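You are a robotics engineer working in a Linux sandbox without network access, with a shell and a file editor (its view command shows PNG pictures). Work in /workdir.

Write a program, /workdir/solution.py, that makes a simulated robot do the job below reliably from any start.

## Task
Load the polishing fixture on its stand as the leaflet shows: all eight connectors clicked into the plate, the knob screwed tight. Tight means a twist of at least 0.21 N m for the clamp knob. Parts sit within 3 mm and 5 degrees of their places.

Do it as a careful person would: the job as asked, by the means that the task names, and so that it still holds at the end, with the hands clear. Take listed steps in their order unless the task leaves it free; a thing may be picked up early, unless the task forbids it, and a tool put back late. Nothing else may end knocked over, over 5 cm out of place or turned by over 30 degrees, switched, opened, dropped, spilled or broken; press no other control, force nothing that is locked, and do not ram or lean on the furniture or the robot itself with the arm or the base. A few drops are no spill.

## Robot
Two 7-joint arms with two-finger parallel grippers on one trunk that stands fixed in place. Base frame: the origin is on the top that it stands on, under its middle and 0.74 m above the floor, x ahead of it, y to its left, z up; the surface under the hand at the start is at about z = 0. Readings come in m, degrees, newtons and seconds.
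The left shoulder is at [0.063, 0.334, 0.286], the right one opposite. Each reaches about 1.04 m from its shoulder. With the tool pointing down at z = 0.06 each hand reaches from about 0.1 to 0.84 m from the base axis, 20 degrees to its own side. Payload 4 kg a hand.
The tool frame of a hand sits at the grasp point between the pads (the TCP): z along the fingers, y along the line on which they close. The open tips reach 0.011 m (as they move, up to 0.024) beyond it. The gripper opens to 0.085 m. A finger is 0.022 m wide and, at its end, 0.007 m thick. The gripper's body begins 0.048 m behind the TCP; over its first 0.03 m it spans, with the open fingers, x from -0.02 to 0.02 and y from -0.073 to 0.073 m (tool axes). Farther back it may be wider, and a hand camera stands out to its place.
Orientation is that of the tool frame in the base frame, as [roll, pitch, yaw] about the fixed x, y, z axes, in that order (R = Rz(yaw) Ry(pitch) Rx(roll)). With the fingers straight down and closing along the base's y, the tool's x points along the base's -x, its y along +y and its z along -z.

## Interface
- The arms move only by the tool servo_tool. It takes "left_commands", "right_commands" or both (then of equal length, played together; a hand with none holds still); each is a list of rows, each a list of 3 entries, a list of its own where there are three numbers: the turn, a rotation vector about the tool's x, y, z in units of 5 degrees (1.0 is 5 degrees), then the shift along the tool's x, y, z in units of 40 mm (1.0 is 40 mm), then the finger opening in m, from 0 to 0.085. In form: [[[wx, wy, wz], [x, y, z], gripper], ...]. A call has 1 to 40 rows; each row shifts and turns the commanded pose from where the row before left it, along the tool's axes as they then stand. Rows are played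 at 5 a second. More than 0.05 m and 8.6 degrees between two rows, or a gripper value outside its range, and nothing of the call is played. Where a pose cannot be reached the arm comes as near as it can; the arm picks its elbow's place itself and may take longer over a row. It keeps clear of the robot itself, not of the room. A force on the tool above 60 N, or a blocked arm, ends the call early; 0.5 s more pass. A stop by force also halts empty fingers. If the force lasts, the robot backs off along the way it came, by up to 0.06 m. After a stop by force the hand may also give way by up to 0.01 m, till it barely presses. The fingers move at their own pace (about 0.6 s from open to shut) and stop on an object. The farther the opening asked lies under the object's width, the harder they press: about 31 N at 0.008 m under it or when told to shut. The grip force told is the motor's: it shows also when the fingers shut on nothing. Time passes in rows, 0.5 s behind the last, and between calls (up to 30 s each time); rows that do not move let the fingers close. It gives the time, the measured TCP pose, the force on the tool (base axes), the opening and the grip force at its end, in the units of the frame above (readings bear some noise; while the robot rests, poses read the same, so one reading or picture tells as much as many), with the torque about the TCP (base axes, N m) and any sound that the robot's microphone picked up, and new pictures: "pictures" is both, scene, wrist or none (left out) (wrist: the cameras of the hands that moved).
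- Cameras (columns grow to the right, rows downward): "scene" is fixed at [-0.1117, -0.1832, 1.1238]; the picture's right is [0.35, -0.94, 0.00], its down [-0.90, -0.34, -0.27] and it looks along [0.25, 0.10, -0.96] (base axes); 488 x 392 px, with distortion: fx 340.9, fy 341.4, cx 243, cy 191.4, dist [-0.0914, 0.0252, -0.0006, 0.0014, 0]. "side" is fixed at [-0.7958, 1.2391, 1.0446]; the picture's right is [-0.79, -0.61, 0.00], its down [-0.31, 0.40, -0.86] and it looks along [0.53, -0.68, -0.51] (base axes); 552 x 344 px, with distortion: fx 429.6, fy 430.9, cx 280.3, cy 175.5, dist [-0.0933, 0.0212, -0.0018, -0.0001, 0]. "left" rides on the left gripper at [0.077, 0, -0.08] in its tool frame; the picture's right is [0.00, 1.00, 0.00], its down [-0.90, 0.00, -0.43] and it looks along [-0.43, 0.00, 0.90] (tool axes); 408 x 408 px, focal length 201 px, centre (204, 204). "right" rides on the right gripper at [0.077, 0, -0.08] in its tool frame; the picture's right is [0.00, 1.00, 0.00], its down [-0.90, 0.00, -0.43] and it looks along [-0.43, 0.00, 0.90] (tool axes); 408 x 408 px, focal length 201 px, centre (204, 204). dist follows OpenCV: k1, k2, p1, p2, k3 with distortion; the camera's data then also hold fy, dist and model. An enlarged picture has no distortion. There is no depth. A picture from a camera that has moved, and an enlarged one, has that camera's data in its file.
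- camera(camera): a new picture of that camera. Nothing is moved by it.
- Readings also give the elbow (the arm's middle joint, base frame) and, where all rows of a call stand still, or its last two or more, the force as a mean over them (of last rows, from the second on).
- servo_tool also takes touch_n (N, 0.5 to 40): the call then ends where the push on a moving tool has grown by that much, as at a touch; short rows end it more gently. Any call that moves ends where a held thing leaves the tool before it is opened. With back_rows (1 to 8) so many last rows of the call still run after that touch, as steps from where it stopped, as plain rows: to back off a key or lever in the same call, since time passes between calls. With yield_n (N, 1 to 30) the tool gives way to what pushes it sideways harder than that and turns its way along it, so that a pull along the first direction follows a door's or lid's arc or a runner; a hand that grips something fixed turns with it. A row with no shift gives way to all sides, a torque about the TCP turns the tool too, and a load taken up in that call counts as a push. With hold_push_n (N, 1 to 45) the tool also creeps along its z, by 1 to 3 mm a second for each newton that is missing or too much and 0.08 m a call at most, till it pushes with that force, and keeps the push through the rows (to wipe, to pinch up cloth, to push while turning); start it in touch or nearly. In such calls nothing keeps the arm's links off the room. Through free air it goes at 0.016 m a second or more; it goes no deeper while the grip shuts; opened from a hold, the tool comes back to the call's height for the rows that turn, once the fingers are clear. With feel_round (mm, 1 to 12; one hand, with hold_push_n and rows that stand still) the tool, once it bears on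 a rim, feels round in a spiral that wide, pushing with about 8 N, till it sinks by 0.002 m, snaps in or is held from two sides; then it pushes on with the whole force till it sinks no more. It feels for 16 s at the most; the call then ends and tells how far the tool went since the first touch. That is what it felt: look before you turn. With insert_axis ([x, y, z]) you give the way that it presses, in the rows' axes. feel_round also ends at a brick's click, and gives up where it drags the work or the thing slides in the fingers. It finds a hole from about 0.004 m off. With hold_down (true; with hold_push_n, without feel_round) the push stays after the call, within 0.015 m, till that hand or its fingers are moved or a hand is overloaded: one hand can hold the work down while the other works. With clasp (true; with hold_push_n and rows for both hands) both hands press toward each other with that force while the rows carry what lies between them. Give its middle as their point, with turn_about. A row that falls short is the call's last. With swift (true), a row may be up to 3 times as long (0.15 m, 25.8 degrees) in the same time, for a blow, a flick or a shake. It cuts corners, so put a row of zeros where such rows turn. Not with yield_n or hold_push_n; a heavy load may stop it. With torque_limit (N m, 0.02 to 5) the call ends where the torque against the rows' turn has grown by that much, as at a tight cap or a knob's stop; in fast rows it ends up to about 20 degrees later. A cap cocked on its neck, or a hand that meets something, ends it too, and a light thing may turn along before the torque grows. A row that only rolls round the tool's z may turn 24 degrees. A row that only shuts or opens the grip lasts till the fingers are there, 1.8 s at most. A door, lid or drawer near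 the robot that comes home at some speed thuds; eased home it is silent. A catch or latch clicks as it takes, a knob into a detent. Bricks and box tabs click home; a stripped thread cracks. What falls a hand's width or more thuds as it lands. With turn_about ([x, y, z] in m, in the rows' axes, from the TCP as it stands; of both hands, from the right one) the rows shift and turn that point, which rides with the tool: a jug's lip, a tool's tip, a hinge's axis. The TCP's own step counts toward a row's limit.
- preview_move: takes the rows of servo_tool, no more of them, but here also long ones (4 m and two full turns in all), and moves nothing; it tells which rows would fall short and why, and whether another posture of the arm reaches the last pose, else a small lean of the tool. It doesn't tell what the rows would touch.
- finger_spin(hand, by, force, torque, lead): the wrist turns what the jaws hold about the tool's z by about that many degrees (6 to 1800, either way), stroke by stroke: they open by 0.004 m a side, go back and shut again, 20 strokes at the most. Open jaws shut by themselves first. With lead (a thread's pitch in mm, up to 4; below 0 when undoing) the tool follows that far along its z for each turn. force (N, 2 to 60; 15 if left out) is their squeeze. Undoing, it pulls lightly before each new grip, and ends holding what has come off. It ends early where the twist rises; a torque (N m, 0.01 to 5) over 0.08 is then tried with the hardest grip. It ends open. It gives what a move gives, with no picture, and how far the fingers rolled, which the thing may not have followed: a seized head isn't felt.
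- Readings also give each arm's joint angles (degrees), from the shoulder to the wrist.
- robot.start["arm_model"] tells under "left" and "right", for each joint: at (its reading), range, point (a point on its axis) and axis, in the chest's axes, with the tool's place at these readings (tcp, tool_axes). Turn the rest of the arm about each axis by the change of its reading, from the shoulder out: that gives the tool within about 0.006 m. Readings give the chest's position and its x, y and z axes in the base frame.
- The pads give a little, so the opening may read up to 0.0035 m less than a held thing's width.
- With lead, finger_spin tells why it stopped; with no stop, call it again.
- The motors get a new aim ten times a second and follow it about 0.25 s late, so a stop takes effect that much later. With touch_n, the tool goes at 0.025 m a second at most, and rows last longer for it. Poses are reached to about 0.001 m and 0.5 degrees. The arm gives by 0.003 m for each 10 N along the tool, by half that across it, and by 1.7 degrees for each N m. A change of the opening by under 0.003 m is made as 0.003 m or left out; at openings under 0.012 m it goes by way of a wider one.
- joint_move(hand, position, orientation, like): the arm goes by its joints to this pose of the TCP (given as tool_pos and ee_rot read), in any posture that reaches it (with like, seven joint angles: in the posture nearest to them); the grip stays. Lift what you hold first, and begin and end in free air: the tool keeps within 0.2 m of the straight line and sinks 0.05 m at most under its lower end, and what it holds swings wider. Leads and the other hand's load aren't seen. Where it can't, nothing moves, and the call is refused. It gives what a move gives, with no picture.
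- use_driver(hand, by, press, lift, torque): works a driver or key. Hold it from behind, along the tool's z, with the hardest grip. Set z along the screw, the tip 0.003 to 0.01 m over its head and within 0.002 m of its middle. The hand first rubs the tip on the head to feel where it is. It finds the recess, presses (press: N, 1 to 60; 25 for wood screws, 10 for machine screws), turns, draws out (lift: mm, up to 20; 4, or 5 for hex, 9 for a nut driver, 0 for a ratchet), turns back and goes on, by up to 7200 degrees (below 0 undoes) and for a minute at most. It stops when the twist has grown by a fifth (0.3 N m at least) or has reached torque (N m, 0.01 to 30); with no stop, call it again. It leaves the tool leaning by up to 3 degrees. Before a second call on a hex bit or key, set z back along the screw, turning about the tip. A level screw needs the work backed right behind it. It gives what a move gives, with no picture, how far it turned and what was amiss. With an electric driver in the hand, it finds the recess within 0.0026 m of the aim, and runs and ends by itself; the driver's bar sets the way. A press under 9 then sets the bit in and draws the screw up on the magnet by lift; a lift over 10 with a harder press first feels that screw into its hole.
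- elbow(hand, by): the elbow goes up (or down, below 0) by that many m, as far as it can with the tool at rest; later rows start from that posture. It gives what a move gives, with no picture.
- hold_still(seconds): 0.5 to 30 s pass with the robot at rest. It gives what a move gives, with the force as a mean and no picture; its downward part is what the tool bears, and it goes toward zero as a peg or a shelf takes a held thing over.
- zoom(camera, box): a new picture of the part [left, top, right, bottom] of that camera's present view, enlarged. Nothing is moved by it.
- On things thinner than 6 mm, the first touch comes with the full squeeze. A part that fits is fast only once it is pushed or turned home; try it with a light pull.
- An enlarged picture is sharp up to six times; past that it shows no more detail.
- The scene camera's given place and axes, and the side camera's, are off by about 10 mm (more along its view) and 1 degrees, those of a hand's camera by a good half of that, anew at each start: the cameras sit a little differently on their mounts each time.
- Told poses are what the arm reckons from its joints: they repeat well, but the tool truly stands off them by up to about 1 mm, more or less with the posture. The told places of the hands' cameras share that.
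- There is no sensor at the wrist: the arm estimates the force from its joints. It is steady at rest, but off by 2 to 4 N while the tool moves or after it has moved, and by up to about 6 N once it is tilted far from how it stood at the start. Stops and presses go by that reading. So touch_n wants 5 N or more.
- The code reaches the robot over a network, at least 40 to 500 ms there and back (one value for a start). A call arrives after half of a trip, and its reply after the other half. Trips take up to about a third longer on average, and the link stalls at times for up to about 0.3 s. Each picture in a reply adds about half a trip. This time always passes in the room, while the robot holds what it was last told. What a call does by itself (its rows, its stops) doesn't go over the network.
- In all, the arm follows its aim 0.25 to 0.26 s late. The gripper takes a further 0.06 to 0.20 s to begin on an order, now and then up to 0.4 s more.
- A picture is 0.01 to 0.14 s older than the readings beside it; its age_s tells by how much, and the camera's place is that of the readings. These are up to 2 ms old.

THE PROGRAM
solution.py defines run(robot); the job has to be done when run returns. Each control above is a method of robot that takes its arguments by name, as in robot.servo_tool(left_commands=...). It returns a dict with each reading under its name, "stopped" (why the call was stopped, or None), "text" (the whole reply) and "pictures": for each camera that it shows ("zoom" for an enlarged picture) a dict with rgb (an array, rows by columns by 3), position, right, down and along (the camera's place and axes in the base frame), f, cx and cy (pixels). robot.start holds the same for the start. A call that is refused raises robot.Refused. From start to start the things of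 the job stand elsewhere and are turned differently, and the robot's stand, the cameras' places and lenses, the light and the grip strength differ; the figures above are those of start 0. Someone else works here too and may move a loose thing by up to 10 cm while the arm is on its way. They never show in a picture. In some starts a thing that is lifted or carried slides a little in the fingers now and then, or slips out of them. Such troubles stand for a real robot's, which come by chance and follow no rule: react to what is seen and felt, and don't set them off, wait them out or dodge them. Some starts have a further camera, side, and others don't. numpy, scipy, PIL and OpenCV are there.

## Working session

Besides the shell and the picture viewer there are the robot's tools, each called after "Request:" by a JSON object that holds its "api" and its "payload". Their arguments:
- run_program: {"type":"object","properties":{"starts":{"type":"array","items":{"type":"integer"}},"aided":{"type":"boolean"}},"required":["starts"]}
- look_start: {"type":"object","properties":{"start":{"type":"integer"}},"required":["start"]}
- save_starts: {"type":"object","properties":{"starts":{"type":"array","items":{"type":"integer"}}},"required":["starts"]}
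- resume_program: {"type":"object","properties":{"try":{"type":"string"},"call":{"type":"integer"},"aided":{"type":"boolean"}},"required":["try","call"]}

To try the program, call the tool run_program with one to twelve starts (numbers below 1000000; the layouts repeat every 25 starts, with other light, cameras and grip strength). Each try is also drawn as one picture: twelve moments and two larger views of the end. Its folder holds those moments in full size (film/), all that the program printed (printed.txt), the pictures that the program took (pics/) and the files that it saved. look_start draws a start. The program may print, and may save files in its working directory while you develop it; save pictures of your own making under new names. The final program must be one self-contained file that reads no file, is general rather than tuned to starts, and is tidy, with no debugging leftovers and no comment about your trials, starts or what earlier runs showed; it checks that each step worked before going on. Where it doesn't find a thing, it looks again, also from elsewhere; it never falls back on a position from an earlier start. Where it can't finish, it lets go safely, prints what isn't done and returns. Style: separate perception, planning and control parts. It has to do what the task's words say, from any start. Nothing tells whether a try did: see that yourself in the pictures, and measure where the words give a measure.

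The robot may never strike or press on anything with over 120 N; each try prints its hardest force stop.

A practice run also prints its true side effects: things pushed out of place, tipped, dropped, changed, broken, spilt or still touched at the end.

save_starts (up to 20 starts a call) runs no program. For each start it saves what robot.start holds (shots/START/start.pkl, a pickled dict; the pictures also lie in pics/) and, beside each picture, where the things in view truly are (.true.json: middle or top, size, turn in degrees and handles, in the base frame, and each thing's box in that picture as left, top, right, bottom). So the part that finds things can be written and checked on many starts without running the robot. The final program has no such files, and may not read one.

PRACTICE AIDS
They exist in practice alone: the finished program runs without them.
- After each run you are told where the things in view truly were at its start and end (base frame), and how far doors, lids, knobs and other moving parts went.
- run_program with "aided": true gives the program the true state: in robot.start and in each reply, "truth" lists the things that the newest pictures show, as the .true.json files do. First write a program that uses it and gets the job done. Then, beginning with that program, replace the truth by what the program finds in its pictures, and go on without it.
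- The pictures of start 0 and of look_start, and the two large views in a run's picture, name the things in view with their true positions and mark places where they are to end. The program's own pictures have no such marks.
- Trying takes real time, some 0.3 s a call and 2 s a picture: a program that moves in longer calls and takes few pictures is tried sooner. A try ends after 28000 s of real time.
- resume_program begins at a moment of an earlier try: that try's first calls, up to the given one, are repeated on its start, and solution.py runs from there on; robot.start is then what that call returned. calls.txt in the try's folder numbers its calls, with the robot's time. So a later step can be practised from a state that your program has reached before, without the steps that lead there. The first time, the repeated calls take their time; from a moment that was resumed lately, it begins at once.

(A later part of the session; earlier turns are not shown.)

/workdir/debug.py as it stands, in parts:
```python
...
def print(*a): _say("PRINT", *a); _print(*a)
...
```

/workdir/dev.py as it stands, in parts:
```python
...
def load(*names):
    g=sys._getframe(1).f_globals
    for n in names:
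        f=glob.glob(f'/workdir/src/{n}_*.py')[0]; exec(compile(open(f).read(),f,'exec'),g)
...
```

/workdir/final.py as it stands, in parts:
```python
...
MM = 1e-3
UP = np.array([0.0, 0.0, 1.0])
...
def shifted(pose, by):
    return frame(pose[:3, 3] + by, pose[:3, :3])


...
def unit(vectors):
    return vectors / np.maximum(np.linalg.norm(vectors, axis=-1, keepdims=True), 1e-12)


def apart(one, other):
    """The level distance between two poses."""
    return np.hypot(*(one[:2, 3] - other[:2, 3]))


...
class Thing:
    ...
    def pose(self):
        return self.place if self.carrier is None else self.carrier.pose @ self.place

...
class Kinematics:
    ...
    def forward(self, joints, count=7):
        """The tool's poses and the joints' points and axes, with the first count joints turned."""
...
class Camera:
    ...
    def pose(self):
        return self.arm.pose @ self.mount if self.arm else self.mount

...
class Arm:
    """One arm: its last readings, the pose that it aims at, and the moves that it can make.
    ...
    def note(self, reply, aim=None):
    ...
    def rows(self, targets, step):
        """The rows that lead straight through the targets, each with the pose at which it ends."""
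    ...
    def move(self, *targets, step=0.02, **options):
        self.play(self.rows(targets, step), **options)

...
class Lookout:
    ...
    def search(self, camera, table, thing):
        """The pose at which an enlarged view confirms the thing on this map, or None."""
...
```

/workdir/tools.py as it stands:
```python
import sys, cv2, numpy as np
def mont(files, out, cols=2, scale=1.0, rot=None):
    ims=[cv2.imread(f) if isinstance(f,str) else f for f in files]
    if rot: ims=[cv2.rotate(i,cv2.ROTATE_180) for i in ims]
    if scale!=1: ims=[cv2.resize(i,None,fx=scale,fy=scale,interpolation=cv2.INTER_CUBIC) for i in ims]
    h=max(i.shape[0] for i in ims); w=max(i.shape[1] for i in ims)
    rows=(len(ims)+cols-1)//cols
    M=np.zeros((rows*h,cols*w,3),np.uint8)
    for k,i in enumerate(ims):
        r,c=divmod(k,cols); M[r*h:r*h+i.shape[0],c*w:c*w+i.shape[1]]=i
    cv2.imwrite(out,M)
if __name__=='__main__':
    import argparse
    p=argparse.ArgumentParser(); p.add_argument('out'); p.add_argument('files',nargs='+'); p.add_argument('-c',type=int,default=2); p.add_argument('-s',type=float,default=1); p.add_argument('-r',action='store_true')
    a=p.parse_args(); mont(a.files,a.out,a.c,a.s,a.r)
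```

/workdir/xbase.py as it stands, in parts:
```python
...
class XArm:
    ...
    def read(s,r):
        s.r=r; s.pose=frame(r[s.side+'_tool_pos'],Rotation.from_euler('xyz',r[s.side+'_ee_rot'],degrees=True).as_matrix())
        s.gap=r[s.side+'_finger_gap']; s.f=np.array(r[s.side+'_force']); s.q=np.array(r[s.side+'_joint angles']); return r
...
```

```bash
cd /workdir && cat > clicks.py <<'E'
import sys,re,numpy as np
for run in sys.argv[1:]:
    L=open(f"runs/{run}/debug.txt").read().split("\n"); print("==",run)
    i=0
    while i<len(L):
        if "PLACE connector" in L[i] and "STAGE" not in L[i]:
            head=L[i]; seat=np.array(re.findall(r"\[\s*([-\d.]+)\s+([-\d.]+)\s+([-\d.]+)\s*\]",head)[0],float); j=i+1; rows=[]; plate=None; on=False
            while j<len(L) and "PICK" not in L[j] and "PLACE" not in L[j]:
                m=re.search(r"polishing plate \[\s*([-\d.]+)\s+([-\d.]+)\s+([-\d.]+)",L[j])
                if m and not on: plate=np.array(m.groups(),float)
                if "'touch_n': 12" in L[j]: on=True
                m=re.search(r"servo . (\{.*\})? ?\[\s*([-\d.]+)\s+([-\d.]+)\s+([-\d.]+)\s*\] F\[\s*([-\d.]+)\s+([-\d.]+)\s+([-\d.]+)\s*\]",L[j])
                if m and on: rows.append((np.array(m.groups()[1:],float),"snap" in L[j], "feel" in L[j]))
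                j+=1
            if rows and plate is not None:
                r=(seat-plate)[:2]; r/=np.linalg.norm(r); p0=rows[0][0]
                out=[]
                for v,s,f in rows:
                    if v[2]>p0[2]+15: break
                    out.append(f"{'f' if f else ''}({(v[:2]-p0[:2])@r:.1f},{v[2]-p0[2]:.1f};{v[3:5]@r:.0f},{v[5]:.0f}){'S' if s else ''}")
                    if s: break
                print(head.split("]")[0][1:].split()[0], " ".join(head.split()[4:7]), f"a{np.degrees(np.arctan2(r[1],r[0])):.0f}", "".join(out))
            i=j
        else: i+=1
E
python3 clicks.py 016_start0 016_start1 016_start2 016_start3 016_start4 016_start6
```

```text
== 016_start0
52 right y0 t0 a-68 (0.0,0.0;-0,-2)(-0.1,0.0;1,8)(-0.1,0.0;1,13)(0.4,-0.8;3,19)(0.3,-1.2;3,22)(-0.2,-2.0;3,26)(-1.1,-6.0;2,23)S
78 right y0 t0 a68 (0.0,0.0;1,0)(-0.2,0.0;-0,9)(-0.1,-0.1;-2,15)(0.7,-1.6;-2,17)(1.4,-2.1;-2,20)(1.5,-2.7;-2,22)(1.1,-5.9;-1,19)S
104 right y270 t0 a21 (0.0,0.0;1,-4)(0.0,-0.1;-1,7)(0.1,-0.2;-3,14)(0.3,-0.4;-3,17)(0.1,-4.3;-1,12)S
128 right y270 t-15 a-24 (0.0,0.0;-1,-2)(-0.0,-0.1;-2,8)(0.1,-0.1;-2,13)(0.1,-2.7;-2,13)(-0.1,-4.2;-2,16)S
152 right y0 t0 a-114 (0.0,0.0;-2,-2)(0.1,-1.1;0,10)(0.2,-2.0;1,13)(0.2,-3.9;2,16)S
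175 right y0 t-15 a111 (0.0,0.0;1,-3)(0.0,0.0;-2,8)(0.1,-0.1;-2,14)(0.9,-1.3;-2,17)(0.5,-4.7;-2,13)S
199 right y90 t-15 a158 (0.0,0.0;-1,-4)(0.0,-0.5;-1,8)(-0.0,-0.4;-1,13)(0.3,-0.9;-1,16)(0.0,-4.4;-2,16)S
226 left y270 t0 a-159 (0.0,0.0;1,-1)(-0.0,0.0;1,10)(0.0,-0.5;-0,14)(0.2,-3.2;0,15)S
== 016_start1
60 right y90 t15 a-22 (0.0,0.0;0,-0)(-0.0,0.0;-0,10)(-0.0,-0.3;-1,16)(0.3,-1.7;-0,17)(1.2,-2.8;0,20)(1.2,-6.2;2,16)S
87 right y0 t0 a23 (0.0,0.0;0,-4)(-0.0,0.0;-2,7)(0.2,-0.2;-3,13)(1.1,-1.8;-2,15)(0.3,-4.8;-1,13)S
118 left y180 t0 a-68 (0.0,0.0;-0,1)(0.0,0.0;-3,9)(0.4,-0.6;-4,14)(1.7,-2.0;-4,16)(2.6,-3.1;-2,18)(3.4,-4.1;-2,20)(1.5,-2.6;2,2)
== 016_start2
48 right y180 t0 a-22 (0.0,0.0;0,-2)(0.4,-0.7;-1,14)(0.6,-1.1;-1,19)(0.5,-3.9;-1,17)S
71 right y270 t0 a67 (0.0,0.0;-2,-2)(0.0,0.0;-4,13)(0.5,-1.5;-4,16)(1.7,-2.5;-2,20)(1.2,-6.1;-2,19)S
95 right y270 t0 a23 (0.0,0.0;0,-2)(0.0,-0.3;-2,10)(-0.0,-2.3;-3,12)S
117 right y0 t-30 a113 (0.0,0.0;-2,2)f(-1.1,-7.0;-2,1)(-1.0,-8.4;-1,12)(-0.9,-10.8;-1,13)S
140 right y180 t-15 a-67 (0.0,0.0;1,2)S
162 left y180 t0 a-112 (0.0,0.0;0,-2)(0.0,-0.3;-1,4)(0.1,-0.3;-2,7)(0.2,-1.5;-3,8)S
196 right y180 t0 a158 (0.0,0.0;-1,2)f(-3.5,-2.2;-1,7)
210 right y180 t0 a157 (0.0,0.0;0,4)f(10.2,-4.6;-3,10)
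251 left y270 t0 a-158 (0.0,0.0;1,1)(0.0,-0.1;0,8)(0.1,-0.1;0,11)(0.4,-0.2;0,14)(0.4,-0.6;-0,17)(0.4,-1.5;-0,19)(0.6,-4.9;0,17)S
282 right y180 t45 a157 (0.0,0.0;-2,3)S
== 016_start3
47 right y0 t0 a-67 (0.0,0.0;-1,1)(0.0,0.0;1,14)(-0.1,-0.4;1,18)(-0.1,-1.8;2,20)(0.5,-2.3;2,25)(0.2,-3.9;3,27)(-0.3,-7.5;1,22)S
73 right y0 t0 a67 (0.0,0.0;-1,-2)(0.3,-0.8;-2,7)(0.4,-1.1;-3,10)(0.3,-3.0;-4,13)S
96 right y270 t-15 a22 (0.0,0.0;-0,-2)(0.0,-0.3;-2,8)(0.2,-0.4;-3,12)(0.6,-2.6;-3,13)(0.4,-4.0;-4,14)S
120 right y270 t0 a-22 (0.0,0.0;-2,9)S
140 right y0 t0 a-113 (0.0,0.0;1,0)(0.0,0.0;3,12)(-0.4,-0.8;4,19)(-0.4,-1.2;5,22)(-0.6,-4.7;5,18)S
164 right y0 t-15 a112 (0.0,0.0;1,0)(0.0,0.0;-1,10)(0.2,-0.2;-2,16)(0.6,-1.6;-2,18)(0.5,-4.4;-2,17)S
188 right y270 t0 a-158 (0.0,0.0;1,-2)(-0.1,-0.1;3,10)(0.0,-0.1;4,16)(-0.2,-0.7;4,20)(-0.3,-4.6;3,17)S
212 right y90 t-15 a158 (0.0,0.0;-0,-0)f(0.2,-5.2;-0,-0)(0.2,-5.3;-0,12)(0.6,-6.2;-0,15)(0.5,-9.8;0,13)S
== 016_start4
62 right y0 t0 a-68 (0.0,0.0;-1,1)S
82 right y0 t-15 a69 (0.0,0.0;0,-0)(0.0,0.0;-2,8)(0.1,-0.1;-4,14)(1.1,-1.7;-2,16)(1.7,-2.3;-2,18)(3.1,-3.7;-0,20)(1.4,-1.9;3,3)
== 016_start6
48 right y0 t0 a-67 (0.0,0.0;-2,-0)f(-1.4,-9.0;0,0)S
77 right y0 t0 a69 (0.0,0.0;0,-2)(0.0,0.0;-2,7)(0.0,0.0;-4,12)(0.0,-2.2;-3,14)(0.3,-3.8;-3,17)S
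105 right y270 t-15 a-21 (0.0,0.0;-2,-3)(-0.0,-0.2;-2,9)(0.1,-0.2;-2,13)(0.2,-0.7;-2,18)(0.2,-4.3;-3,15)S
129 right y270 t-15 a24 (0.0,0.0;-2,-3)(-0.1,0.0;-4,8)(0.1,0.0;-5,12)(0.1,-0.4;-6,16)(0.3,-4.1;-4,15)S
153 right y0 t0 a-112 (0.0,0.0;-0,-2)(0.0,-0.2;2,11)(0.0,-0.2;3,16)(0.0,-2.9;3,15)S
176 right y0 t-15 a113 (0.0,0.0;0,-2)(0.3,-0.1;-1,9)(0.3,-1.1;-1,11)(0.2,-3.1;-2,13)S
218 right y270 t0 a-157 (0.0,0.0;1,-2)(0.1,-0.5;3,10)(-0.1,-1.5;4,11)(-0.2,-3.7;3,13)S
247 right y180 t0 a158 (0.0,0.0;1,1)(0.0,0.0;1,11)(0.0,-0.3;0,17)(-0.1,-1.0;2,20)(0.0,-4.8;2,19)S
```

```bash
cd /workdir && cat xbase.py; cat exp.py | head -40; sed -n 85,92p runs/016_start4/calls.txt | cut -c1-250; grep -n "finger\|spin\|PLACE clamp" runs/016_start0/debug.txt | cut -c1-420; grep -A12 "PLACE clamp" runs/016_start3/debug.txt | cut -c1-420
```

```text
import pickle
np.set_printoptions(precision=2,suppress=True,linewidth=170)
LOG=[]
def save(): pickle.dump(LOG,open('log.pkl','wb'))
class XArm:
    def __init__(s,robot,side,mount=None):
        s.robot,s.side=robot,side; s.read(robot.start); s.grip=min(.085,s.gap); s.mount=mount
    def read(s,r):
        s.r=r; s.pose=frame(r[s.side+'_tool_pos'],Rotation.from_euler('xyz',r[s.side+'_ee_rot'],degrees=True).as_matrix())
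        s.gap=r[s.side+'_finger_gap']; s.f=np.array(r[s.side+'_force']); s.q=np.array(r[s.side+'_joint angles']); return r
    def tell(s,tag,target=None):
        extra=[l for l in s.r['text'].split('\n') if not l.startswith(('left_','right_','chest','t:','right joints allow','left joints allow'))]
        e='' if target is None else f"err {(s.pose[:3,3]-target[:3,3])/MM} {turn_vector(s.pose[:3,:3]@target[:3,:3].T)}"
        print(tag,s.r['t'],s.pose[:3,3]/MM,e,'F',s.f,'T',s.r[s.side+'_torque'],'gap',s.gap,s.r[s.side+'_finger_force'],s.r['stopped'],extra)
    def calibrate(s):
        pics=[s.robot.zoom(camera=s.side,box=b)['pictures']['zoom'] for b in ([30,220,150,340],[258,220,378,340])]
        s.mount,sc=find_mount(pics,s.gap); print('mount',s.side,sc); LOG.append(dict(tag='mount',side=s.side,mount=s.mount))
    def rows(s,targets,step=.035,ang=8,still=0):
        at,out=s.pose,[]
        for t in targets:
            w=turn_vector(at[:3,:3].T@t[:3,:3]); d=t[:3,3]-at[:3,3]; n=max(1,int(np.ceil(max(np.linalg.norm(d)/step,np.linalg.norm(w)/ang)))); R=at[:3,:3]
            for i in range(n): out.append([(w/n/5).tolist(),(R.T@d/n/.04).tolist(),float(s.grip)]); R=R@turning(w/n)
            at=t
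        return out+[[[0,0,0],[0,0,0],float(s.grip)]]*still
    def go(s,tag,*targets,step=.035,ang=8,still=0,grip=None,**k):
        if grip is not None: s.grip=grip
        rows=s.rows(targets,step,ang,still)
        for i in range(0,len(rows),40):
            s.read(s.robot.servo_tool(**{s.side+'_commands':rows[i:i+40]},**k))
            if s.r['stopped']: break
        if tag: s.tell(tag,targets[-1] if targets else None)
    def look(s,tag,P=None,rad=None):
        if P is None: pic=s.robot.camera(camera=s.side)['pictures'][s.side]
        else:
            c=apply(inverse(s.pose@s.mount),P); h=np.clip(HAND_FOCAL*rad/c[2],34,204); u=np.clip(204+HAND_FOCAL*c[:2]/c[2],h,408-h)
            pic=s.robot.zoom(camera=s.side,box=[int(v) for v in(*(u-h),*(u+h))])['pictures']['zoom']
        LOG.append(dict(tag=tag,side=s.side,pic=pic,mount=s.mount,gap=s.gap,pose=s.pose)); return View(pic,s.mount,s.gap)
def down(p,yaw,tilt=0): return frame(p,pointing_down(yaw,tilt))
def desc(P): return f"{P[:3,3]/MM} yaw {yaw_of(P):.2f} lean {turn_vector(P[:3,:3]@turning((0,0,-yaw_of(P))))[:2]}"
def fit(tag,v,o,P,spread=(3,3,1,.01,.01,3),w=(14,8,5,3,2,2)):
    f=fit_outline([v],o,P,spread,w); print('  fit',tag,desc(f.pose),round(f.score,2),round(f.seen,2)); return f.pose
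def run(robot):
    R=XArm(robot,'right',MOUNTS['right']); R.grip=0.0; print([k for k in robot.start])
    A=R.pose
    for i in range(14):
        R.go('d%d'%i,shifted(R.pose,-.0015*UP if i else -.003*UP),still=2)
        if i in(4,7,10,13): R.look('d%d'%i,apply(R.pose,[0,0,.03]),.075)
    print(R.r['text'])
    save()
85 120.7 s preview_move
86 122.7 s servo_tool
87 123.1 s zoom
88 124.6 s servo_tool
89 126.8 s servo_tool
90 128.2 s servo_tool
91 129.4 s servo_tool
92 130.7 s servo_tool
313:[312 t384] PLACE clamp knob left y345 t0 c0 [256.19  -0.01 115.27] 
322:[320 t455]   finge l {'by': 1800, 'force': 15, 'torque': 0.32, 'lead': 1.25} [255.2  -0.  147.6] F[-0.5 -1.8  2.2] g48.0  ['fingers rolled: 900.0', 'strokes: 6'] T[0.2, -0.08, -0.02]
323:[321 t515]   finge l {'by': 1800, 'force': 15, 'torque': 0.32, 'lead': 1.25} [255.4  -0.7 145.7] F[-0.3 -1.4 -0.6] g48.0  ['fingers rolled: 720.0', 'strokes: 5'] T[0.08, -0.04, 0.04]
324:[322 t580]   finge l {'by': 1800, 'force': 15, 'torque': 0.32, 'lead': 1.25} [255.1   0.4 145. ] F[ 1.  -0.5  1.1] g47.7 the twist at the wrist rose to the torque asked for ['fingers rolled: 553.0', 'strokes: 6', 'stopped: the twist at the wrist rose to the torque asked for'] T[-0.03, 0.13, 0.06]
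[299 t404] PLACE clamp knob right y45 t0 c0 [254.88   0.42 115.4 ] 
[300 t406]   joint r  [254.4   0.3 203.4] F[-0.6  0.1 -1. ] g31.9 dq1 q[ 58.  17.  -1. 107.   0.  56. -16.]   
[301 t406]   held#94 clamp knob d[ 0.3  0.  -0. ] r[ 0.12  0.   -0.01] s0.82/0.89 at [254.41   0.24 175.8 ]
[301 t406]   fit#94 boot guide [254.55   0.21  59.53] d[-0.33 -0.21  1.53] y-1.1 s0.83/0.94
[303 t408]   servo r  [255.1   0.7 167.6] F[-1.4 -1.   0.1] g31.9   
[304 t408]   held#95 clamp knob d[ 0.   -0.03 -0.  ] r[ 0.15  0.   -0.02] s0.82/0.89 at [255.05   0.63 140.  ]
[304 t408]   fit#95 boot guide [255.05   0.33  58.81] d[0.5  0.12 0.81] y-1.0 s0.89/0.75
[305 t409]   servo r  [254.6   0.6 159.8] F[-0.1  0.6  0.2] g31.9   
[306 t411]   servo r {'touch_n': 6} [255.   -0.2 150.5] F[-0.9  0.8  0.8] g31.9 TOUCH  
[307 t477]   finge r {'by': 1800, 'force': 15, 'torque': 0.32, 'lead': 1.25} [254.3  -0.6 147.8] F[-1.2 -0.1 -0.9] g48.0  ['fingers rolled: 910.0', 'strokes: 6'] T[0.05, -0.05, 0.0]
[308 t538]   finge r {'by': 1800, 'force': 15, 'torque': 0.32, 'lead': 1.25} [255.7  -0.2 145.3] F[-1.1 -0.1 -0.2] g48.0  ['fingers rolled: 720.0', 'strokes: 5'] T[0.03, -0.04, 0.05]
[309 t602]   finge r {'by': 1800, 'force': 15, 'torque': 0.32, 'lead': 1.25} [255.5  -0.2 144.2] F[-1.4 -0.7 -0.3] g48.0 the twist at the wrist rose to the torque asked for ['fingers rolled: 547.0', 'strokes: 6', 'stopped: the twist at the wrist rose to the torque asked for'] T[0.06, -0.17, -0.07]
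[310 t603]   servo r  [255.5  -0.2 144.2] F[-1.4 -0.7 -0.4] g45.3   
```

View /workdir/runs/016_start0/film.png

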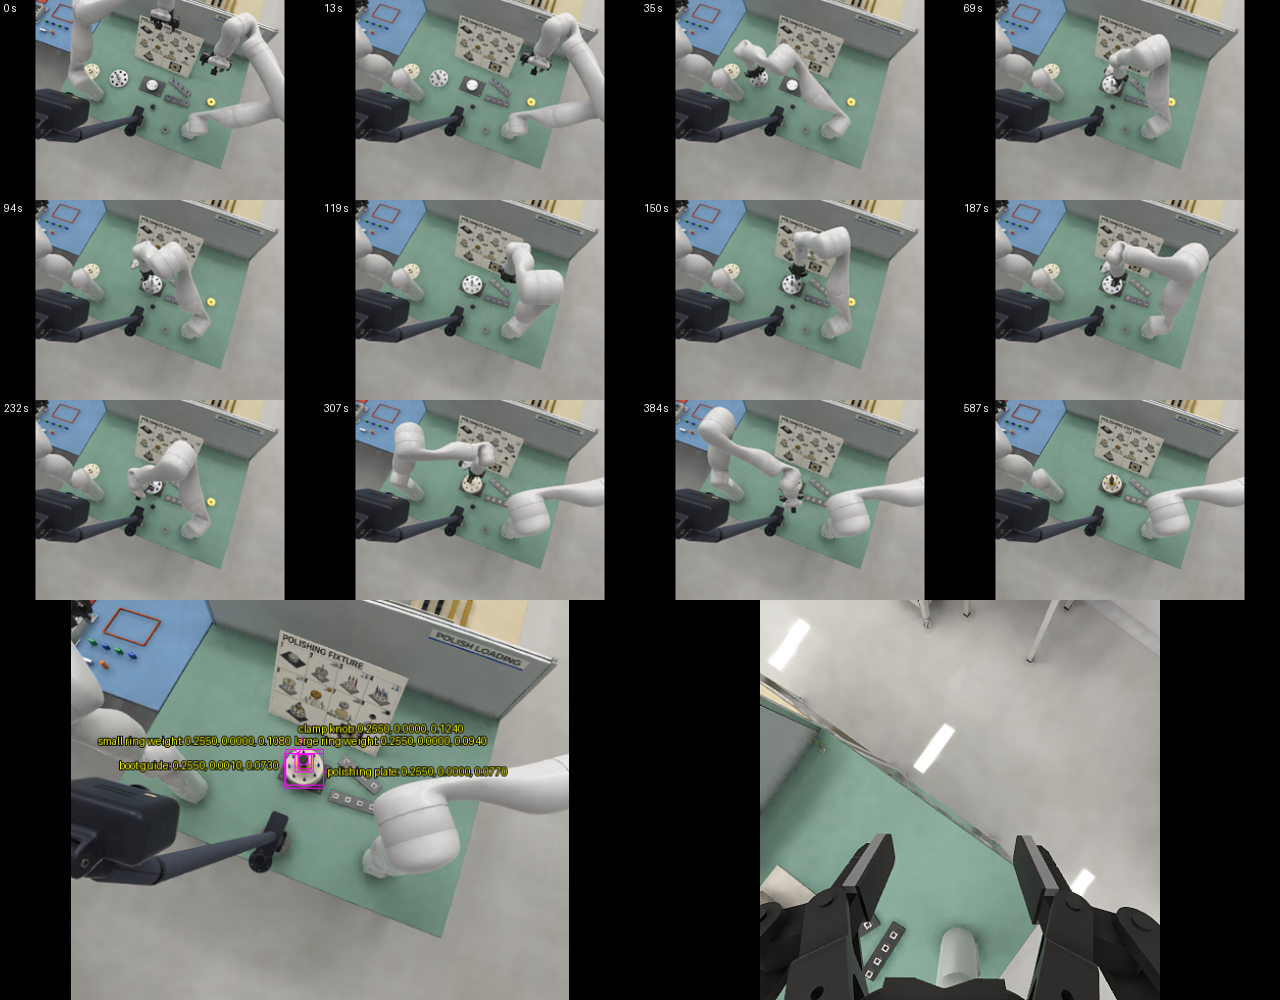

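```bash
cd /workdir && cat > mkx.py <<'E'
# usage: python3 mkx.py START exp.py  -> solution.py = final + harness + exp (practice only)
import sys,pickle,numpy as np
s=pickle.load(open(f"shots/{sys.argv[1]}/start.pkl","rb"))
def plain(x):
    if isinstance(x,dict): return {k:plain(v) for k,v in x.items()}
    if isinstance(x,(np.ndarray,list,tuple)): return [plain(v) for v in x]
    return x.item() if isinstance(x,np.generic) else x
pics={k:{a:plain(b) for a,b in p.items() if a!="rgb"} for k,p in s["pictures"].items()}
shapes={k:p["rgb"].shape for k,p in s["pictures"].items()}
keep={k:plain(s[k]) for k in s if k.startswith(("arm_model","chest","left_","right_"))}
H=f'''
S0={keep!r}
S0["pictures"]={pics!r}
for _k,_s in {shapes!r}.items(): S0["pictures"][_k]["rgb"]=np.zeros(_s,np.uint8)
def make_arms(robot):
    now=robot.start; robot.start=S0
    arms=[Arm(robot,s) for s in("left","right")]
    for a in arms: a.note(now); a.opening=0.0 if now[a.side+"_finger_force"]>5 else a.gap
    return arms
def truth(robot,cam,name):
    r=robot.camera(camera=cam)
    return [t for t in r.get("truth",[]) if name in str(t.get("name",t))]
'''
open("solution.py","w").write(open("final.py").read()+open("debug.py").read()+H+open(sys.argv[2]).read()+"\n_run = xrun\n")
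E
cat > exp.py <<'E'
def compliance(arm):
    tools, points, axes = arm.kinematics.forward(arm.joints[None])
    J = np.cross(axes[0], tools[0][:3,3]-points[0]).T
    R = arm.pose[:3,:3]
    return J@np.diag(1/np.array([2000.]*4+[500.]*3))@J.T + R@np.diag([.15e-3,.15e-3,.3e-3])@R.T
def xrun(robot):
    L,R=make_arms(robot)
    C=compliance(R); _print(C*1e3, np.linalg.inv(C)/1e3)
    out=unit(np.array([223.25-204.8,92.32-48.9,0])); p0=R.pose; f0=R.force
    _print(truth(robot,"right","plate"))
    for F in (8,12,15,18,21,24,27,30,33):
        R.move(shifted(p0, C@(-F*UP-out*INWARD*F)), step=0.002)
        t=truth(robot,"right","plate")
        _print(F, (R.pose[:3,3]-p0[:3,3])/MM, R.force-f0, R.torque, R.heard, [x.get("middle") for x in t])
        if R.heard or apart(R.pose,p0)>4*MM: break
INWARD=0.0
E
python3 mkx.py 4 exp.py && python3 -c "import solution"
```

```text
(no output)
```

Request:
{"api": "resume_program", "payload": {"try": "016_start4", "call": 89, "aided": true}}

```text
start 4: the program ran to its end; ended at 142 s after 19 calls; force stops 0; side effects: wp plug5 is still touched; picture: runs/017_start4/film.png
truly, at the start (base frame, m): polishing plate middle [0.022, 0.171, 0.047], turned -97.0 degrees; boot guide middle [0.282, 0.462, 0.015], turned 66.0 degrees; large ring weight middle [0.193, -0.336, 0.007], turned 32.0 degrees; small ring weight middle [0.312, -0.123, 0.007], turned 96.0 degrees; cured connector middle [0.068, -0.065, 0.036], turned -82.0 degrees; cured connector middle [0.073, -0.106, 0.036], turned -82.0 degrees; cured connector middle [0.079, -0.148, 0.036], turned -82.0 degrees; cured connector middle [0.084, -0.189, 0.036], turned -82.0 degrees; cured connector middle [0.192, -0.094, 0.036], turned -70.0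 degrees; cured connector middle [0.206, -0.134, 0.036], turned -70.0 degrees; cured connector middle [0.221, -0.173, 0.036], turned -70.0 degrees; cured connector middle [0.235, -0.212, 0.036], turned -70.0 degrees; clamp knob middle [0.218, 0.197, 0.009], turned 152.0 degrees; leaflet middle [0.481, -0.004, 0.133], turned -84.0 degrees; far connector holder middle [0.214, -0.153, 0.009], turned -70.0 degrees
truly, at the end (base frame, m): polishing plate middle [0.207, 0.054, 0.081], turned -90.0 degrees; boot guide middle [0.282, 0.462, 0.015], turned 66.0 degrees; large ring weight middle [0.193, -0.336, 0.007], turned 32.0 degrees; small ring weight middle [0.312, -0.123, 0.007], turned 96.0 degrees; cured connector middle [0.068, -0.065, 0.036], turned -82.0 degrees; cured connector middle [0.073, -0.106, 0.036], turned -82.0 degrees; cured connector middle [0.079, -0.148, 0.036], turned -82.0 degrees; cured connector middle [0.084, -0.189, 0.036], turned -82.0 degrees; cured connector middle [0.224, 0.008, 0.067], turned -90.0 degrees; cured connector middle [0.223, 0.095, 0.064], turned -90.0 degrees; cured connector middle [0.221, -0.173, 0.036], turned -70.0 degrees; cured connector middle [0.235, -0.212, 0.036], turned -70.0 degrees; clamp knob middle [0.218, 0.197, 0.009], turned 152.0 degrees; far connector holder middle [0.214, -0.153, 0.009], turned -70.0 degrees; leaflet middle [0.481, -0.004, 0.133], turned -84.0 degrees; near connector holder middle [0.076, -0.127, 0.009], turned -82.0 degrees
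[[ 0.51 -0.02  0.03]
 [-0.02  0.5   0.07]
 [ 0.03  0.07  0.42]] [[ 1.98  0.08 -0.14]
 [ 0.08  2.07 -0.36]
 [-0.14 -0.36  2.46]]
[{'name': 'polishing plate', 'centre': [0.204, 0.049, 0.077], 'size': [0.13, 0.13, 0.095], 'yaw': -90.0, 'tilt': 0, 'foot_top_z': [0.03, 0.125]}]
8 [-0.1  0.   0. ] [ 0.4 -0.7  6.2] [-0.12 -0.03  0.14]  [None]
12 [-0.1 -0.1  0. ] [-0.6 -0.7 10. ] [-0.09 -0.01  0.14]  [None]
15 [-0.1 -0.1  0. ] [-0.8 -1.2 11.9] [-0.11  0.    0.13]  [None]
18 [-0.1 -0.1  0. ] [-1.  -1.6 14. ] [-0.15 -0.01  0.14]  [None]
21 [-0.1 -0.1 -0.3] [-1.3 -2.1 15.4] [-0.17 -0.02  0.14]  [None]
24 [-0.2  0.2 -0.7] [-0.1 -1.1 16.7] [-0.25  0.    0.15]  [None]
27 [ 0.   0.7 -1.5] [ 0.7 -0.7 17.2] [-0.24  0.01  0.06]  [None]
30 [ 0.   0.8 -1.8] [ 0.7  0.5 18.1] [-0.16  0.    0.09]  [None]
33 [ 0.   0.8 -1.8] [ 0.6  0.1 19.7] [-0.18  0.03  0.1 ]  [None]
end {'calls': 19, 't': 141.0, 'pics': 0}
```

```bash
cd /workdir && cat > exp.py <<'E'
def compliance(arm):
    tools, points, axes = arm.kinematics.forward(arm.joints[None])
    J = np.cross(axes[0], tools[0][:3,3]-points[0]).T
    R = arm.pose[:3,:3]
    return 1.2*(J@np.diag(1/np.array([2000.]*4+[500.]*3))@J.T + R@np.diag([.15e-3,.15e-3,.3e-3])@R.T)
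def xrun(robot):
    L,R=make_arms(robot)
    C=compliance(R)
    out=unit(np.array([223.25-204.8,92.32-48.9,0])); p0=R.pose; f0=R.force
    for F in (8,12,15,18,21,24,27,30,33,36):
        R.move(shifted(p0, C@(-F*UP-out*max(0,INWARD*(F-8)))), step=0.002)
        r=robot.camera(camera="right")["truth"]
        d=(R.pose[:3,3]-p0[:3,3])/MM; f=R.force-f0
        _print(F, np.array([d@out,d[2]]), np.array([f@out,f[2]]), R.torque, R.heard, [(x["name"][:5],x["centre"],x["tilt"]) for x in r if "plate" in x["name"] or abs(x["centre"][1]-.093)<.01])
        if R.heard or apart(R.pose,p0)>6*MM: break
INWARD=0.8
E
python3 mkx.py 4 exp.py && python3 -c "import solution"
```

```text
(no output)
```

Request:
{"api": "resume_program", "payload": {"try": "016_start4", "call": 89, "aided": true}}

```text
start 4: the program ran to its end; ended at 147 s after 20 calls; force stops 0; side effects: wp plate is still touched; wp plug5 is still touched; picture: runs/018_start4/film.png
truly, at the start (base frame, m): polishing plate middle [0.022, 0.171, 0.047], turned -97.0 degrees; boot guide middle [0.282, 0.462, 0.015], turned 66.0 degrees; large ring weight middle [0.193, -0.336, 0.007], turned 32.0 degrees; small ring weight middle [0.312, -0.123, 0.007], turned 96.0 degrees; cured connector middle [0.068, -0.065, 0.036], turned -82.0 degrees; cured connector middle [0.073, -0.106, 0.036], turned -82.0 degrees; cured connector middle [0.079, -0.148, 0.036], turned -82.0 degrees; cured connector middle [0.084, -0.189, 0.036], turned -82.0 degrees; cured connector middle [0.192, -0.094, 0.036], turned -70.0 degrees; cured connector middle [0.206, -0.134, 0.036], turned -70.0 degrees; cured connector middle [0.221, -0.173, 0.036], turned -70.0 degrees; cured connector middle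 [0.235, -0.212, 0.036], turned -70.0 degrees; clamp knob middle [0.218, 0.197, 0.009], turned 152.0 degrees; leaflet middle [0.481, -0.004, 0.133], turned -84.0 degrees; far connector holder middle [0.214, -0.153, 0.009], turned -70.0 degrees
truly, at the end (base frame, m): polishing plate middle [0.204, 0.049, 0.077], turned -90.0 degrees; boot guide middle [0.282, 0.462, 0.015], turned 66.0 degrees; large ring weight middle [0.193, -0.336, 0.007], turned 32.0 degrees; small ring weight middle [0.312, -0.123, 0.007], turned 96.0 degrees; cured connector middle [0.068, -0.065, 0.036], turned -82.0 degrees; cured connector middle [0.073, -0.106, 0.036], turned -82.0 degrees; cured connector middle [0.079, -0.148, 0.036], turned -82.0 degrees; cured connector middle [0.084, -0.189, 0.036], turned -82.0 degrees; cured connector middle [0.223, 0.005, 0.061], turned -90.0 degrees; cured connector middle [0.222, 0.091, 0.064], turned -90.0 degrees; cured connector middle [0.221, -0.173, 0.036], turned -70.0 degrees; cured connector middle [0.235, -0.212, 0.036], turned -70.0 degrees; clamp knob middle [0.218, 0.197, 0.009], turned 152.0 degrees; far connector holder middle [0.214, -0.153, 0.009], turned -70.0 degrees; leaflet middle [0.481, -0.004, 0.133], turned -84.0 degrees; near connector holder middle [0.076, -0.127, 0.009], turned -82.0 degrees
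8 [-0.13  0.  ] [-0.34  8.  ] [-0.09 -0.04  0.14]  [('polis', [0.204, 0.049, 0.077], 0), ('cured', [0.223, 0.094, 0.066], 0)]
12 [-0.32  0.  ] [ 1.03 11.1 ] [-0.04 -0.03  0.13]  [('polis', [0.204, 0.049, 0.077], 0), ('cured', [0.223, 0.094, 0.066], 1)]
15 [-0.49  0.1 ] [ 2.78 13.9 ] [ 0.04 -0.12  0.13]  [('polis', [0.204, 0.049, 0.077], 0), ('cured', [0.223, 0.093, 0.066], 1)]
18 [-0.71 -0.1 ] [ 3.95 15.1 ] [ 0.03 -0.08  0.18]  [('polis', [0.204, 0.049, 0.077], 0), ('cured', [0.223, 0.093, 0.065], 1)]
21 [-1.19 -0.6 ] [ 5.61 16.5 ] [-0.05 -0.06  0.14]  [('polis', [0.204, 0.049, 0.077], 0), ('cured', [0.222, 0.093, 0.065], 3)]
24 [-2.11 -1.1 ] [ 7.64 18.2 ] [-0.07 -0.13  0.2 ]  [('polis', [0.204, 0.049, 0.077], 0), ('cured', [0.222, 0.092, 0.065], 5)]
27 [-2.34 -1.2 ] [ 8.73 21.1 ] [-0.03 -0.16  0.2 ]  [('polis', [0.204, 0.049, 0.077], 0), ('cured', [0.222, 0.092, 0.065], 5)]
30 [-2.47 -1.3 ] [ 9.77 22.7 ] [-0.02 -0.22  0.22]  [('polis', [0.204, 0.049, 0.077], 0), ('cured', [0.222, 0.091, 0.064], 6)]
33 [-5.05 -8.6 ] [19.65 39.4 ] [ 0.33 -0.29  0.2 ]  [('polis', [0.204, 0.049, 0.077], 0), ('cured', [0.222, 0.091, 0.064], 7)]
36 [ -5.69 -10.  ] [20.69 39.6 ] [ 0.3  -0.32  0.1 ]  [('polis', [0.204, 0.049, 0.077], 0), ('cured', [0.222, 0.091, 0.064], 7)]
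end {'calls': 20, 't': 145.8, 'pics': 0}
```

```bash
cd /workdir
cat > exp.py <<'E'
def compliance(arm):
    tools, points, axes = arm.kinematics.forward(arm.joints[None])
    J = np.cross(axes[0], tools[0][:3,3]-points[0]).T
    R = arm.pose[:3,:3]
    return 1.2*(J@np.diag(1/np.array([2000.]*4+[500.]*3))@J.T + R@np.diag([.15e-3,.15e-3,.3e-3])@R.T)
def xrun(robot):
    L,R=make_arms(robot)
    C=compliance(R)
    out=unit(np.array([223.25-204.8,92.32-48.9,0])); p0=R.pose; f0=R.force
    def tell(F):
        r=robot.camera(camera="right")["truth"]
        d=(R.pose[:3,3]-p0[:3,3])/MM; f=R.force-f0
        _print(F, np.array([d@out,d[2]]), np.array([f@out,f[2]]), R.torque, R.heard, [(x["name"][:5],x["centre"],x["tilt"]) for x in r if "plate" in x["name"] or abs(x["centre"][1]-.093)<.01])
    R.move(shifted(p0, C@(-26*UP)), step=0.04); tell(26)
    R.move(shifted(R.pose, 0*UP), step=0.04); tell(0)
E
python3 mkx.py 4 exp.py && python3 -c "import solution"
```

```text
(no output)
```

Request:
{"api": "resume_program", "payload": {"try": "016_start4", "call": 89, "aided": true}}

```text
start 4: the program ran to its end; ended at 130 s after 4 calls; force stops 0; side effects: wp plug5 is still touched; picture: runs/019_start4/film.png
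truly, at the start (base frame, m): polishing plate middle [0.022, 0.171, 0.047], turned -97.0 degrees; boot guide middle [0.282, 0.462, 0.015], turned 66.0 degrees; large ring weight middle [0.193, -0.336, 0.007], turned 32.0 degrees; small ring weight middle [0.312, -0.123, 0.007], turned 96.0 degrees; cured connector middle [0.068, -0.065, 0.036], turned -82.0 degrees; cured connector middle [0.073, -0.106, 0.036], turned -82.0 degrees; cured connector middle [0.079, -0.148, 0.036], turned -82.0 degrees; cured connector middle [0.084, -0.189, 0.036], turned -82.0 degrees; cured connector middle [0.192, -0.094, 0.036], turned -70.0 degrees; cured connector middle [0.206, -0.134, 0.036], turned -70.0 degrees; cured connector middle [0.221, -0.173, 0.036], turned -70.0 degrees; cured connector middle [0.235, -0.212, 0.036], turned -70.0 degrees; clamp knob middle [0.218, 0.197, 0.009], turned 152.0 degrees; leaflet middle [0.481, -0.004, 0.133], turned -84.0 degrees; far connector holder middle [0.214, -0.153, 0.009], turned -70.0 degrees
truly, at the end (base frame, m): polishing plate middle [0.204, 0.05, 0.077], turned -90.0 degrees; boot guide middle [0.282, 0.462, 0.015], turned 66.0 degrees; large ring weight middle [0.193, -0.336, 0.007], turned 32.0 degrees; small ring weight middle [0.312, -0.123, 0.007], turned 96.0 degrees; cured connector middle [0.068, -0.065, 0.036], turned -82.0 degrees; cured connector middle [0.073, -0.106, 0.036], turned -82.0 degrees; cured connector middle [0.079, -0.148, 0.036], turned -82.0 degrees; cured connector middle [0.084, -0.189, 0.036], turned -82.0 degrees; cured connector middle [0.223, 0.005, 0.061], turned -90.0 degrees; cured connector middle [0.223, 0.094, 0.064], turned -90.0 degrees; cured connector middle [0.221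, -0.173, 0.036], turned -70.0 degrees; cured connector middle [0.235, -0.212, 0.036], turned -70.0 degrees; clamp knob middle [0.218, 0.197, 0.009], turned 152.0 degrees; far connector holder middle [0.214, -0.153, 0.009], turned -70.0 degrees; leaflet middle [0.481, -0.004, 0.133], turned -84.0 degrees; near connector holder middle [0.076, -0.127, 0.009], turned -82.0 degrees
26 [ 0.78 -1.8 ] [-1.54 19.5 ] [-0.1  -0.09  0.23]  [('polis', [0.206, 0.053, 0.081], 5), ('cured', [0.223, 0.094, 0.064], 0)]
0 [ 0.28 -1.2 ] [-1.66  2.1 ] [-0.02  0.    0.  ]  [('polis', [0.204, 0.05, 0.077], 0), ('cured', [0.223, 0.094, 0.064], 0)]
end {'calls': 4, 't': 129.4, 'pics': 0}
```

```bash
cd /workdir && cat p2.py lay.py ed.py; cat dev.py | head -30; grep -n "PRINT\|PICK\|PLACE" runs/016_start2/debug.txt | cut -c1-130
```

```text
from p1 import *
class A:
    def __init__(s,side,k,q): s.side,s.kinematics,s.joints,s.gap,s.shunned=side,k,np.array(q),.085,[]
    @property
    def pose(s): return s.kinematics.forward(s.joints[None])[0][0]
def sim(s,verbose=True):
    st,W,K=build(s); arms=[A(sd,K[sd],st[sd+'_joint angles']) for sd in K]; P=Planner(W,arms); busy=None; line=''; T=0; t00=time.time()
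    S,PL=W.one(STAND),W.one(PLATE); out=[]; n=[0,0,0]
    def go(arm,q,load=None):
        nonlocal T
        t0=time.time(); p=P.path(arm,q,load)
        if p is None:
            pickle.dump((P.space(arm,(),(),P.other(arm).joints).obstacles,arm.side,arm.gap,load and (load[0].name,load[1]),arm.joints,q),open(f'v/nopath{s}.pkl','wb')); arm.joints=q; return 'NOPATH'
        d=sum(travel_time(a,b)+.7 for a,b in zip([arm.joints]+p,p)); T+=d; arm.joints=q
        return f"{len(p)}:{d:.0f}"+(f"({time.time()-t0:.0f}s)" if time.time()-t0>1 else '')
    def move(things,seats,tilts=TILT_COSTS):
        nonlocal busy
        while seats:
            t0=time.time(); t=P.next_transfer(things,seats,list(tilts),busy); dt=time.time()-t0
            if not t: out.append(f"{things[0].kind.name[:5]} NONE"); th=things.pop(); g=seats.pop(); th.put(g.pose,g.carrier); continue
            arm=t.arm; th=t.pick.target; r=''; seat=t.place.target
            if arm is not busy:
                o=P.other(arm); r='park '+go(o,RESTS[0].copy())+' '; busy=arm; n[1]+=1
            arm.gap=GRIPS[th.kind].opening(); r+=go(arm,t.pick.joints); g=GRIPS[th.kind].grasp(t.pick.yaw,t.pick.tilt); th.place,th.carrier=inverse(g),arm
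            r+=' '+go(arm,t.place.joints,(th.kind,th.place)); th.put(seat.pose,seat.carrier); n[2]+=t.pick.tilt!=0
            if seat in seats: seats.remove(seat); things.remove(th)
            else: r+=f' STAGE {seat.pose[:2,3]}'; n[0]+=1
            out.append(f"{th.kind.name[:5]} {arm.side[0]} y{t.pick.yaw} t{t.pick.tilt} c{t.pick.cost:.0f}+{t.place.cost:.0f}={t.cost:.0f} [{dt:.1f}s] {r}")
    move([PL],[Thing(PLATE,upright(0,0,.03),S)])
    B=inverse(bench_frame(S.pose,W.one(LEAFLET).pose)); far=lambda t:-(B@t.pose)[1,3]
    socks=sorted([Thing(CONNECTOR,frame((sp+3*UP)*MM),PL) for sp in SOCKET_SPOTS],key=far)
    for H,gs in zip(sorted(W.all(HOLDER),key=far),(socks[:4],socks[4:])): move(W.on(H),gs)
    for k,z in((GUIDE,28),(LARGE_RING,56.5),(SMALL_RING,70.5),(KNOB,92)): move([W.one(k)],[Thing(k,upright(0,0,z*MM),PL)],(0,) if k is KNOB else TILT_COSTS)
    print('==',s,'travel',round(T),'cpu',round(time.time()-t00),'stage/switch/tilted',n,*['\n  '+o for o in out if verbose or 'NO' in o or 'STAGE' in o or 's)' in o])
if __name__=='__main__':
    for s in eval(sys.argv[1]): sim(s,len(sys.argv)>2)
import json,glob,pickle,numpy as np
def truth(s):
    T={}; C={}
    for f in glob.glob(f'/workdir/shots/{s}/pics/*.true.json'):
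        d=json.load(open(f))
        for t in d['things']:
            if t['name']=='cured connector': C[tuple(t['centre'])]=t
            else: T[t['name']]=t
    T['conn']=list(C.values())
    return T
if __name__=='__main__':
    N=['polishing plate','boot guide','large ring weight','small ring weight','clamp knob','far connector holder','near connector holder','leaflet']
    for s in range(20):
        T=truth(s); print(s,len(T['conn']),' | '.join((f"{n.split()[0][:3]} {T[n]['centre'][0]:.2f},{T[n]['centre'][1]:.2f}"+(f",{T[n]['yaw']:.0f}" if n[-3:] in('der','let') else '')) if n in T else '-' for n in N))
def sub(path, old, new, count=1):
    path='/workdir/'+path; s=open(path).read(); assert old in s, (path, old[:70]); open(path,'w').write(s.replace(old,new,count))
def between(path, start, end, new):
    path='/workdir/'+path; s=open(path).read(); i=s.index(start); j=s.index(end,i) if end else len(s); open(path,'w').write(s[:i]+new+s[j:])
import pickle,glob,time,sys,os
import numpy as np,cv2
from tools import mont
np.set_printoptions(precision=2,suppress=True,linewidth=170)
def load(*names):
    g=sys._getframe(1).f_globals
    for n in names:
        f=glob.glob(f'/workdir/src/{n}_*.py')[0]; exec(compile(open(f).read(),f,'exec'),g)
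def draw(g,view,outline,pose,w=2,scale=1.0,im=None):
    im=cv2.resize(np.clip(view.image[...,::-1],0,255).astype(np.uint8),None,fx=scale,fy=scale,interpolation=cv2.INTER_CUBIC) if im is None else im
    i,n,f,ok=g['find_edges'](view,outline,pose,w); p=view.project(g['apply'](pose,outline.points[i]))
    good=ok&(np.abs(np.sum((p-f)*n,1))<.8)
    for a,o in zip(p,good): cv2.circle(im,tuple(np.round(((a+.5)*scale-.5)*16).astype(int)),16,(0,255,0) if o else (0,0,255),-1,cv2.LINE_AA,4)
    return im
def fitdims(g,views,make,pose,p,free,windows=(6,4,3,2,2)):
    from scipy.optimize import least_squares
    p=dict(p); d=np.zeros(3+3*len(views))
    def at(d,k): return g['frame'](pose[:3,3]+np.array([d[0],d[1],0])*1e-3+d[3+3*k:6+3*k]*1e-3,g['turning']((0,0,d[2]))@pose[:3,:3])
    for w in windows:
        E=[g['find_edges'](v,make(p),at(d,k),w) for k,v in enumerate(views)]
        def res(x):
            o=make(dict(p,**dict(zip(free,x)))); dd=x[len(free):]
            return np.concatenate([np.sum((v.project(g['apply'](at(dd,k),o.points[i]))-f)*n,1)[ok] for k,(v,(i,n,f,ok)) in enumerate(zip(views,E))]+[dd[3:]/.15])
        r=least_squares(res,np.concatenate([[p[k] for k in free],d]),loss='cauchy',f_scale=max(.3,w/6),max_nfev=8)
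        p.update(zip(free,r.x)); d=r.x[len(free):]
    print({k:round(float(p[k]),2) for k in free},d[:3],'med',round(np.median(np.abs(r.fun)),2))
    return p,[at(d,k) for k in range(len(views))]
13:[17 t0] PICK polishing plate left y15 t0 c0 [  55.22 -142.94   -0.66]
22:[27 t31] PLACE polishing plate left y15 t0 c0 [ 251.54 -243.43   29.06] 
34:[37 t42] PICK connector right y180 t0 c0 [ 444.39 -406.22    8.18]
45:[48 t64] PLACE connector right y180 t0 c6 [ 295.86 -262.29   33.61] 
60:[62 t81] PICK connector right y90 t0 c0 [ 483.34 -419.03    7.97]
68:[71 t93] PLACE connector right y270 t0 c6 [ 270.17 -199.8    33.52] 
84:[86 t114] PICK connector right y270 t0 c5 [ 364.43 -378.54    7.92]
93:[95 t127] PLACE connector right y270 t0 c5 [ 295.62 -226.13   33.77] 
107:[108 t142] PICK connector right y180 t-30 c0 [ 403.9  -392.08    7.54]
115:[117 t155] PLACE connector right y0 t-30 c5 [ 232.34 -200.6    33.48] 
130:[131 t176] PICK connector right y180 t-15 c0 [ 261.38 -399.84    7.89]
139:[140 t189] PLACE connector right y180 t-15 c1 [ 269.04 -288.92   34.14] 
151:[151 t202] PICK connector left y90 t15 c1 [ 183.33 -363.87    7.6 ]
164:[162 t223] PLACE connector left y270 t15 c7 [ 232.45 -288.62   34.1 ] 
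165:[162 t223] PRINT Setback: the left arm has no free path.
166:[162 t223] PLACE connector left y180 t0 c7 [ 232.45 -288.62   34.1 ] 
167:[162 t223] PRINT Setback: the left arm has no free path.
168:[162 t223] PLACE connector left y180 t0 c7 [ 232.45 -288.62   34.1 ] 
184:[177 t258] PICK connector right y0 t45 c2 [ 222.36 -382.33    8.23]
198:[190 t288] PLACE connector right y180 t45 c2 [ 206.08 -226.13   33.93] 
206:[196 t299] PRINT Setback: the connector has slid in the fingers.
207:[196 t299] PLACE connector right y180 t0 c4 [ 206.26 -226.13   33.49] 
223:[209 t328] PRINT Setback: the connector doesn't find its socket.
224:[209 t328] PLACE connector right y180 t0 c5 [ 206.25 -226.38   33.31] 
227:[210 t328] PRINT Setback: the connector has slid in the fingers.
228:[210 t328] PLACE connector right y180 t0 c4 [ 206.05 -225.06   33.58] 
244:[223 t359] PRINT Setback: the connector doesn't find its socket.
245:[223 t359] PLACE connector right y180 t0 c0 [ 316.   -140.16    0.  ] STAGE
248:[225 t362] PRINT Setback: the connector has slid in the fingers.
249:[225 t362] PLACE connector right y0 t0 c2 [ 148.32 -131.59    0.  ] STAGE
260:[237 t379] PICK connector left y270 t0 c2 [ 148.32 -131.59    0.  ]
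273:[251 t413] PLACE connector left y270 t0 c3 [ 206.05 -261.84   33.67] 
292:[269 t436] PICK connector right y0 t45 c2 [ 297.91 -417.66    7.78]
306:[282 t466] PLACE connector right y180 t45 c1 [ 206.52 -224.56   33.54] 
319:[294 t483] PICK boot guide right y15 t15 c0 [-166.31  -95.9    -1.01]
328:[304 t500] PLACE boot guide right y15 t15 c0 [ 250.48 -243.32   58.6 ] 
330:[305 t500] PRINT Setback: a joint move was refused: it found no way there; nothing moved.
331:[305 t500] PLACE boot guide right y0 t0 c0 [ 250.48 -243.32   58.6 ] 
332:[305 t500] PRINT Setback: the right arm has no free path.
333:[305 t500] PLACE boot guide right y0 t0 c1 [ 250.48 -243.32   58.6 ] 
335:[306 t500] PRINT Setback: a joint move was refused: it found no way there; nothing moved.
336:[306 t500] PLACE boot guide right y90 t0 c2 [ 250.48 -243.32   58.6 ] 
349:[317 t536] PICK large ring weight right y195 t15 c1 [ 371.35 -516.92   -0.16]
357:[326 t551] PLACE large ring weight right y0 t15 c2 [ 250.63 -242.59   88.  ] 
369:[336 t563] PICK small ring weight right y195 t0 c1 [ 652.85 -332.21   -0.34]
378:[345 t578] PLACE small ring weight right y0 t0 c5 [ 250.96 -242.56  101.39] 
390:[355 t592] PICK clamp knob right y15 t0 c1 [ 357.89 -218.78    0.  ]
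399:[365 t612] PLACE clamp knob right y150 t0 c2 [ 250.91 -242.54  115.54] 
```

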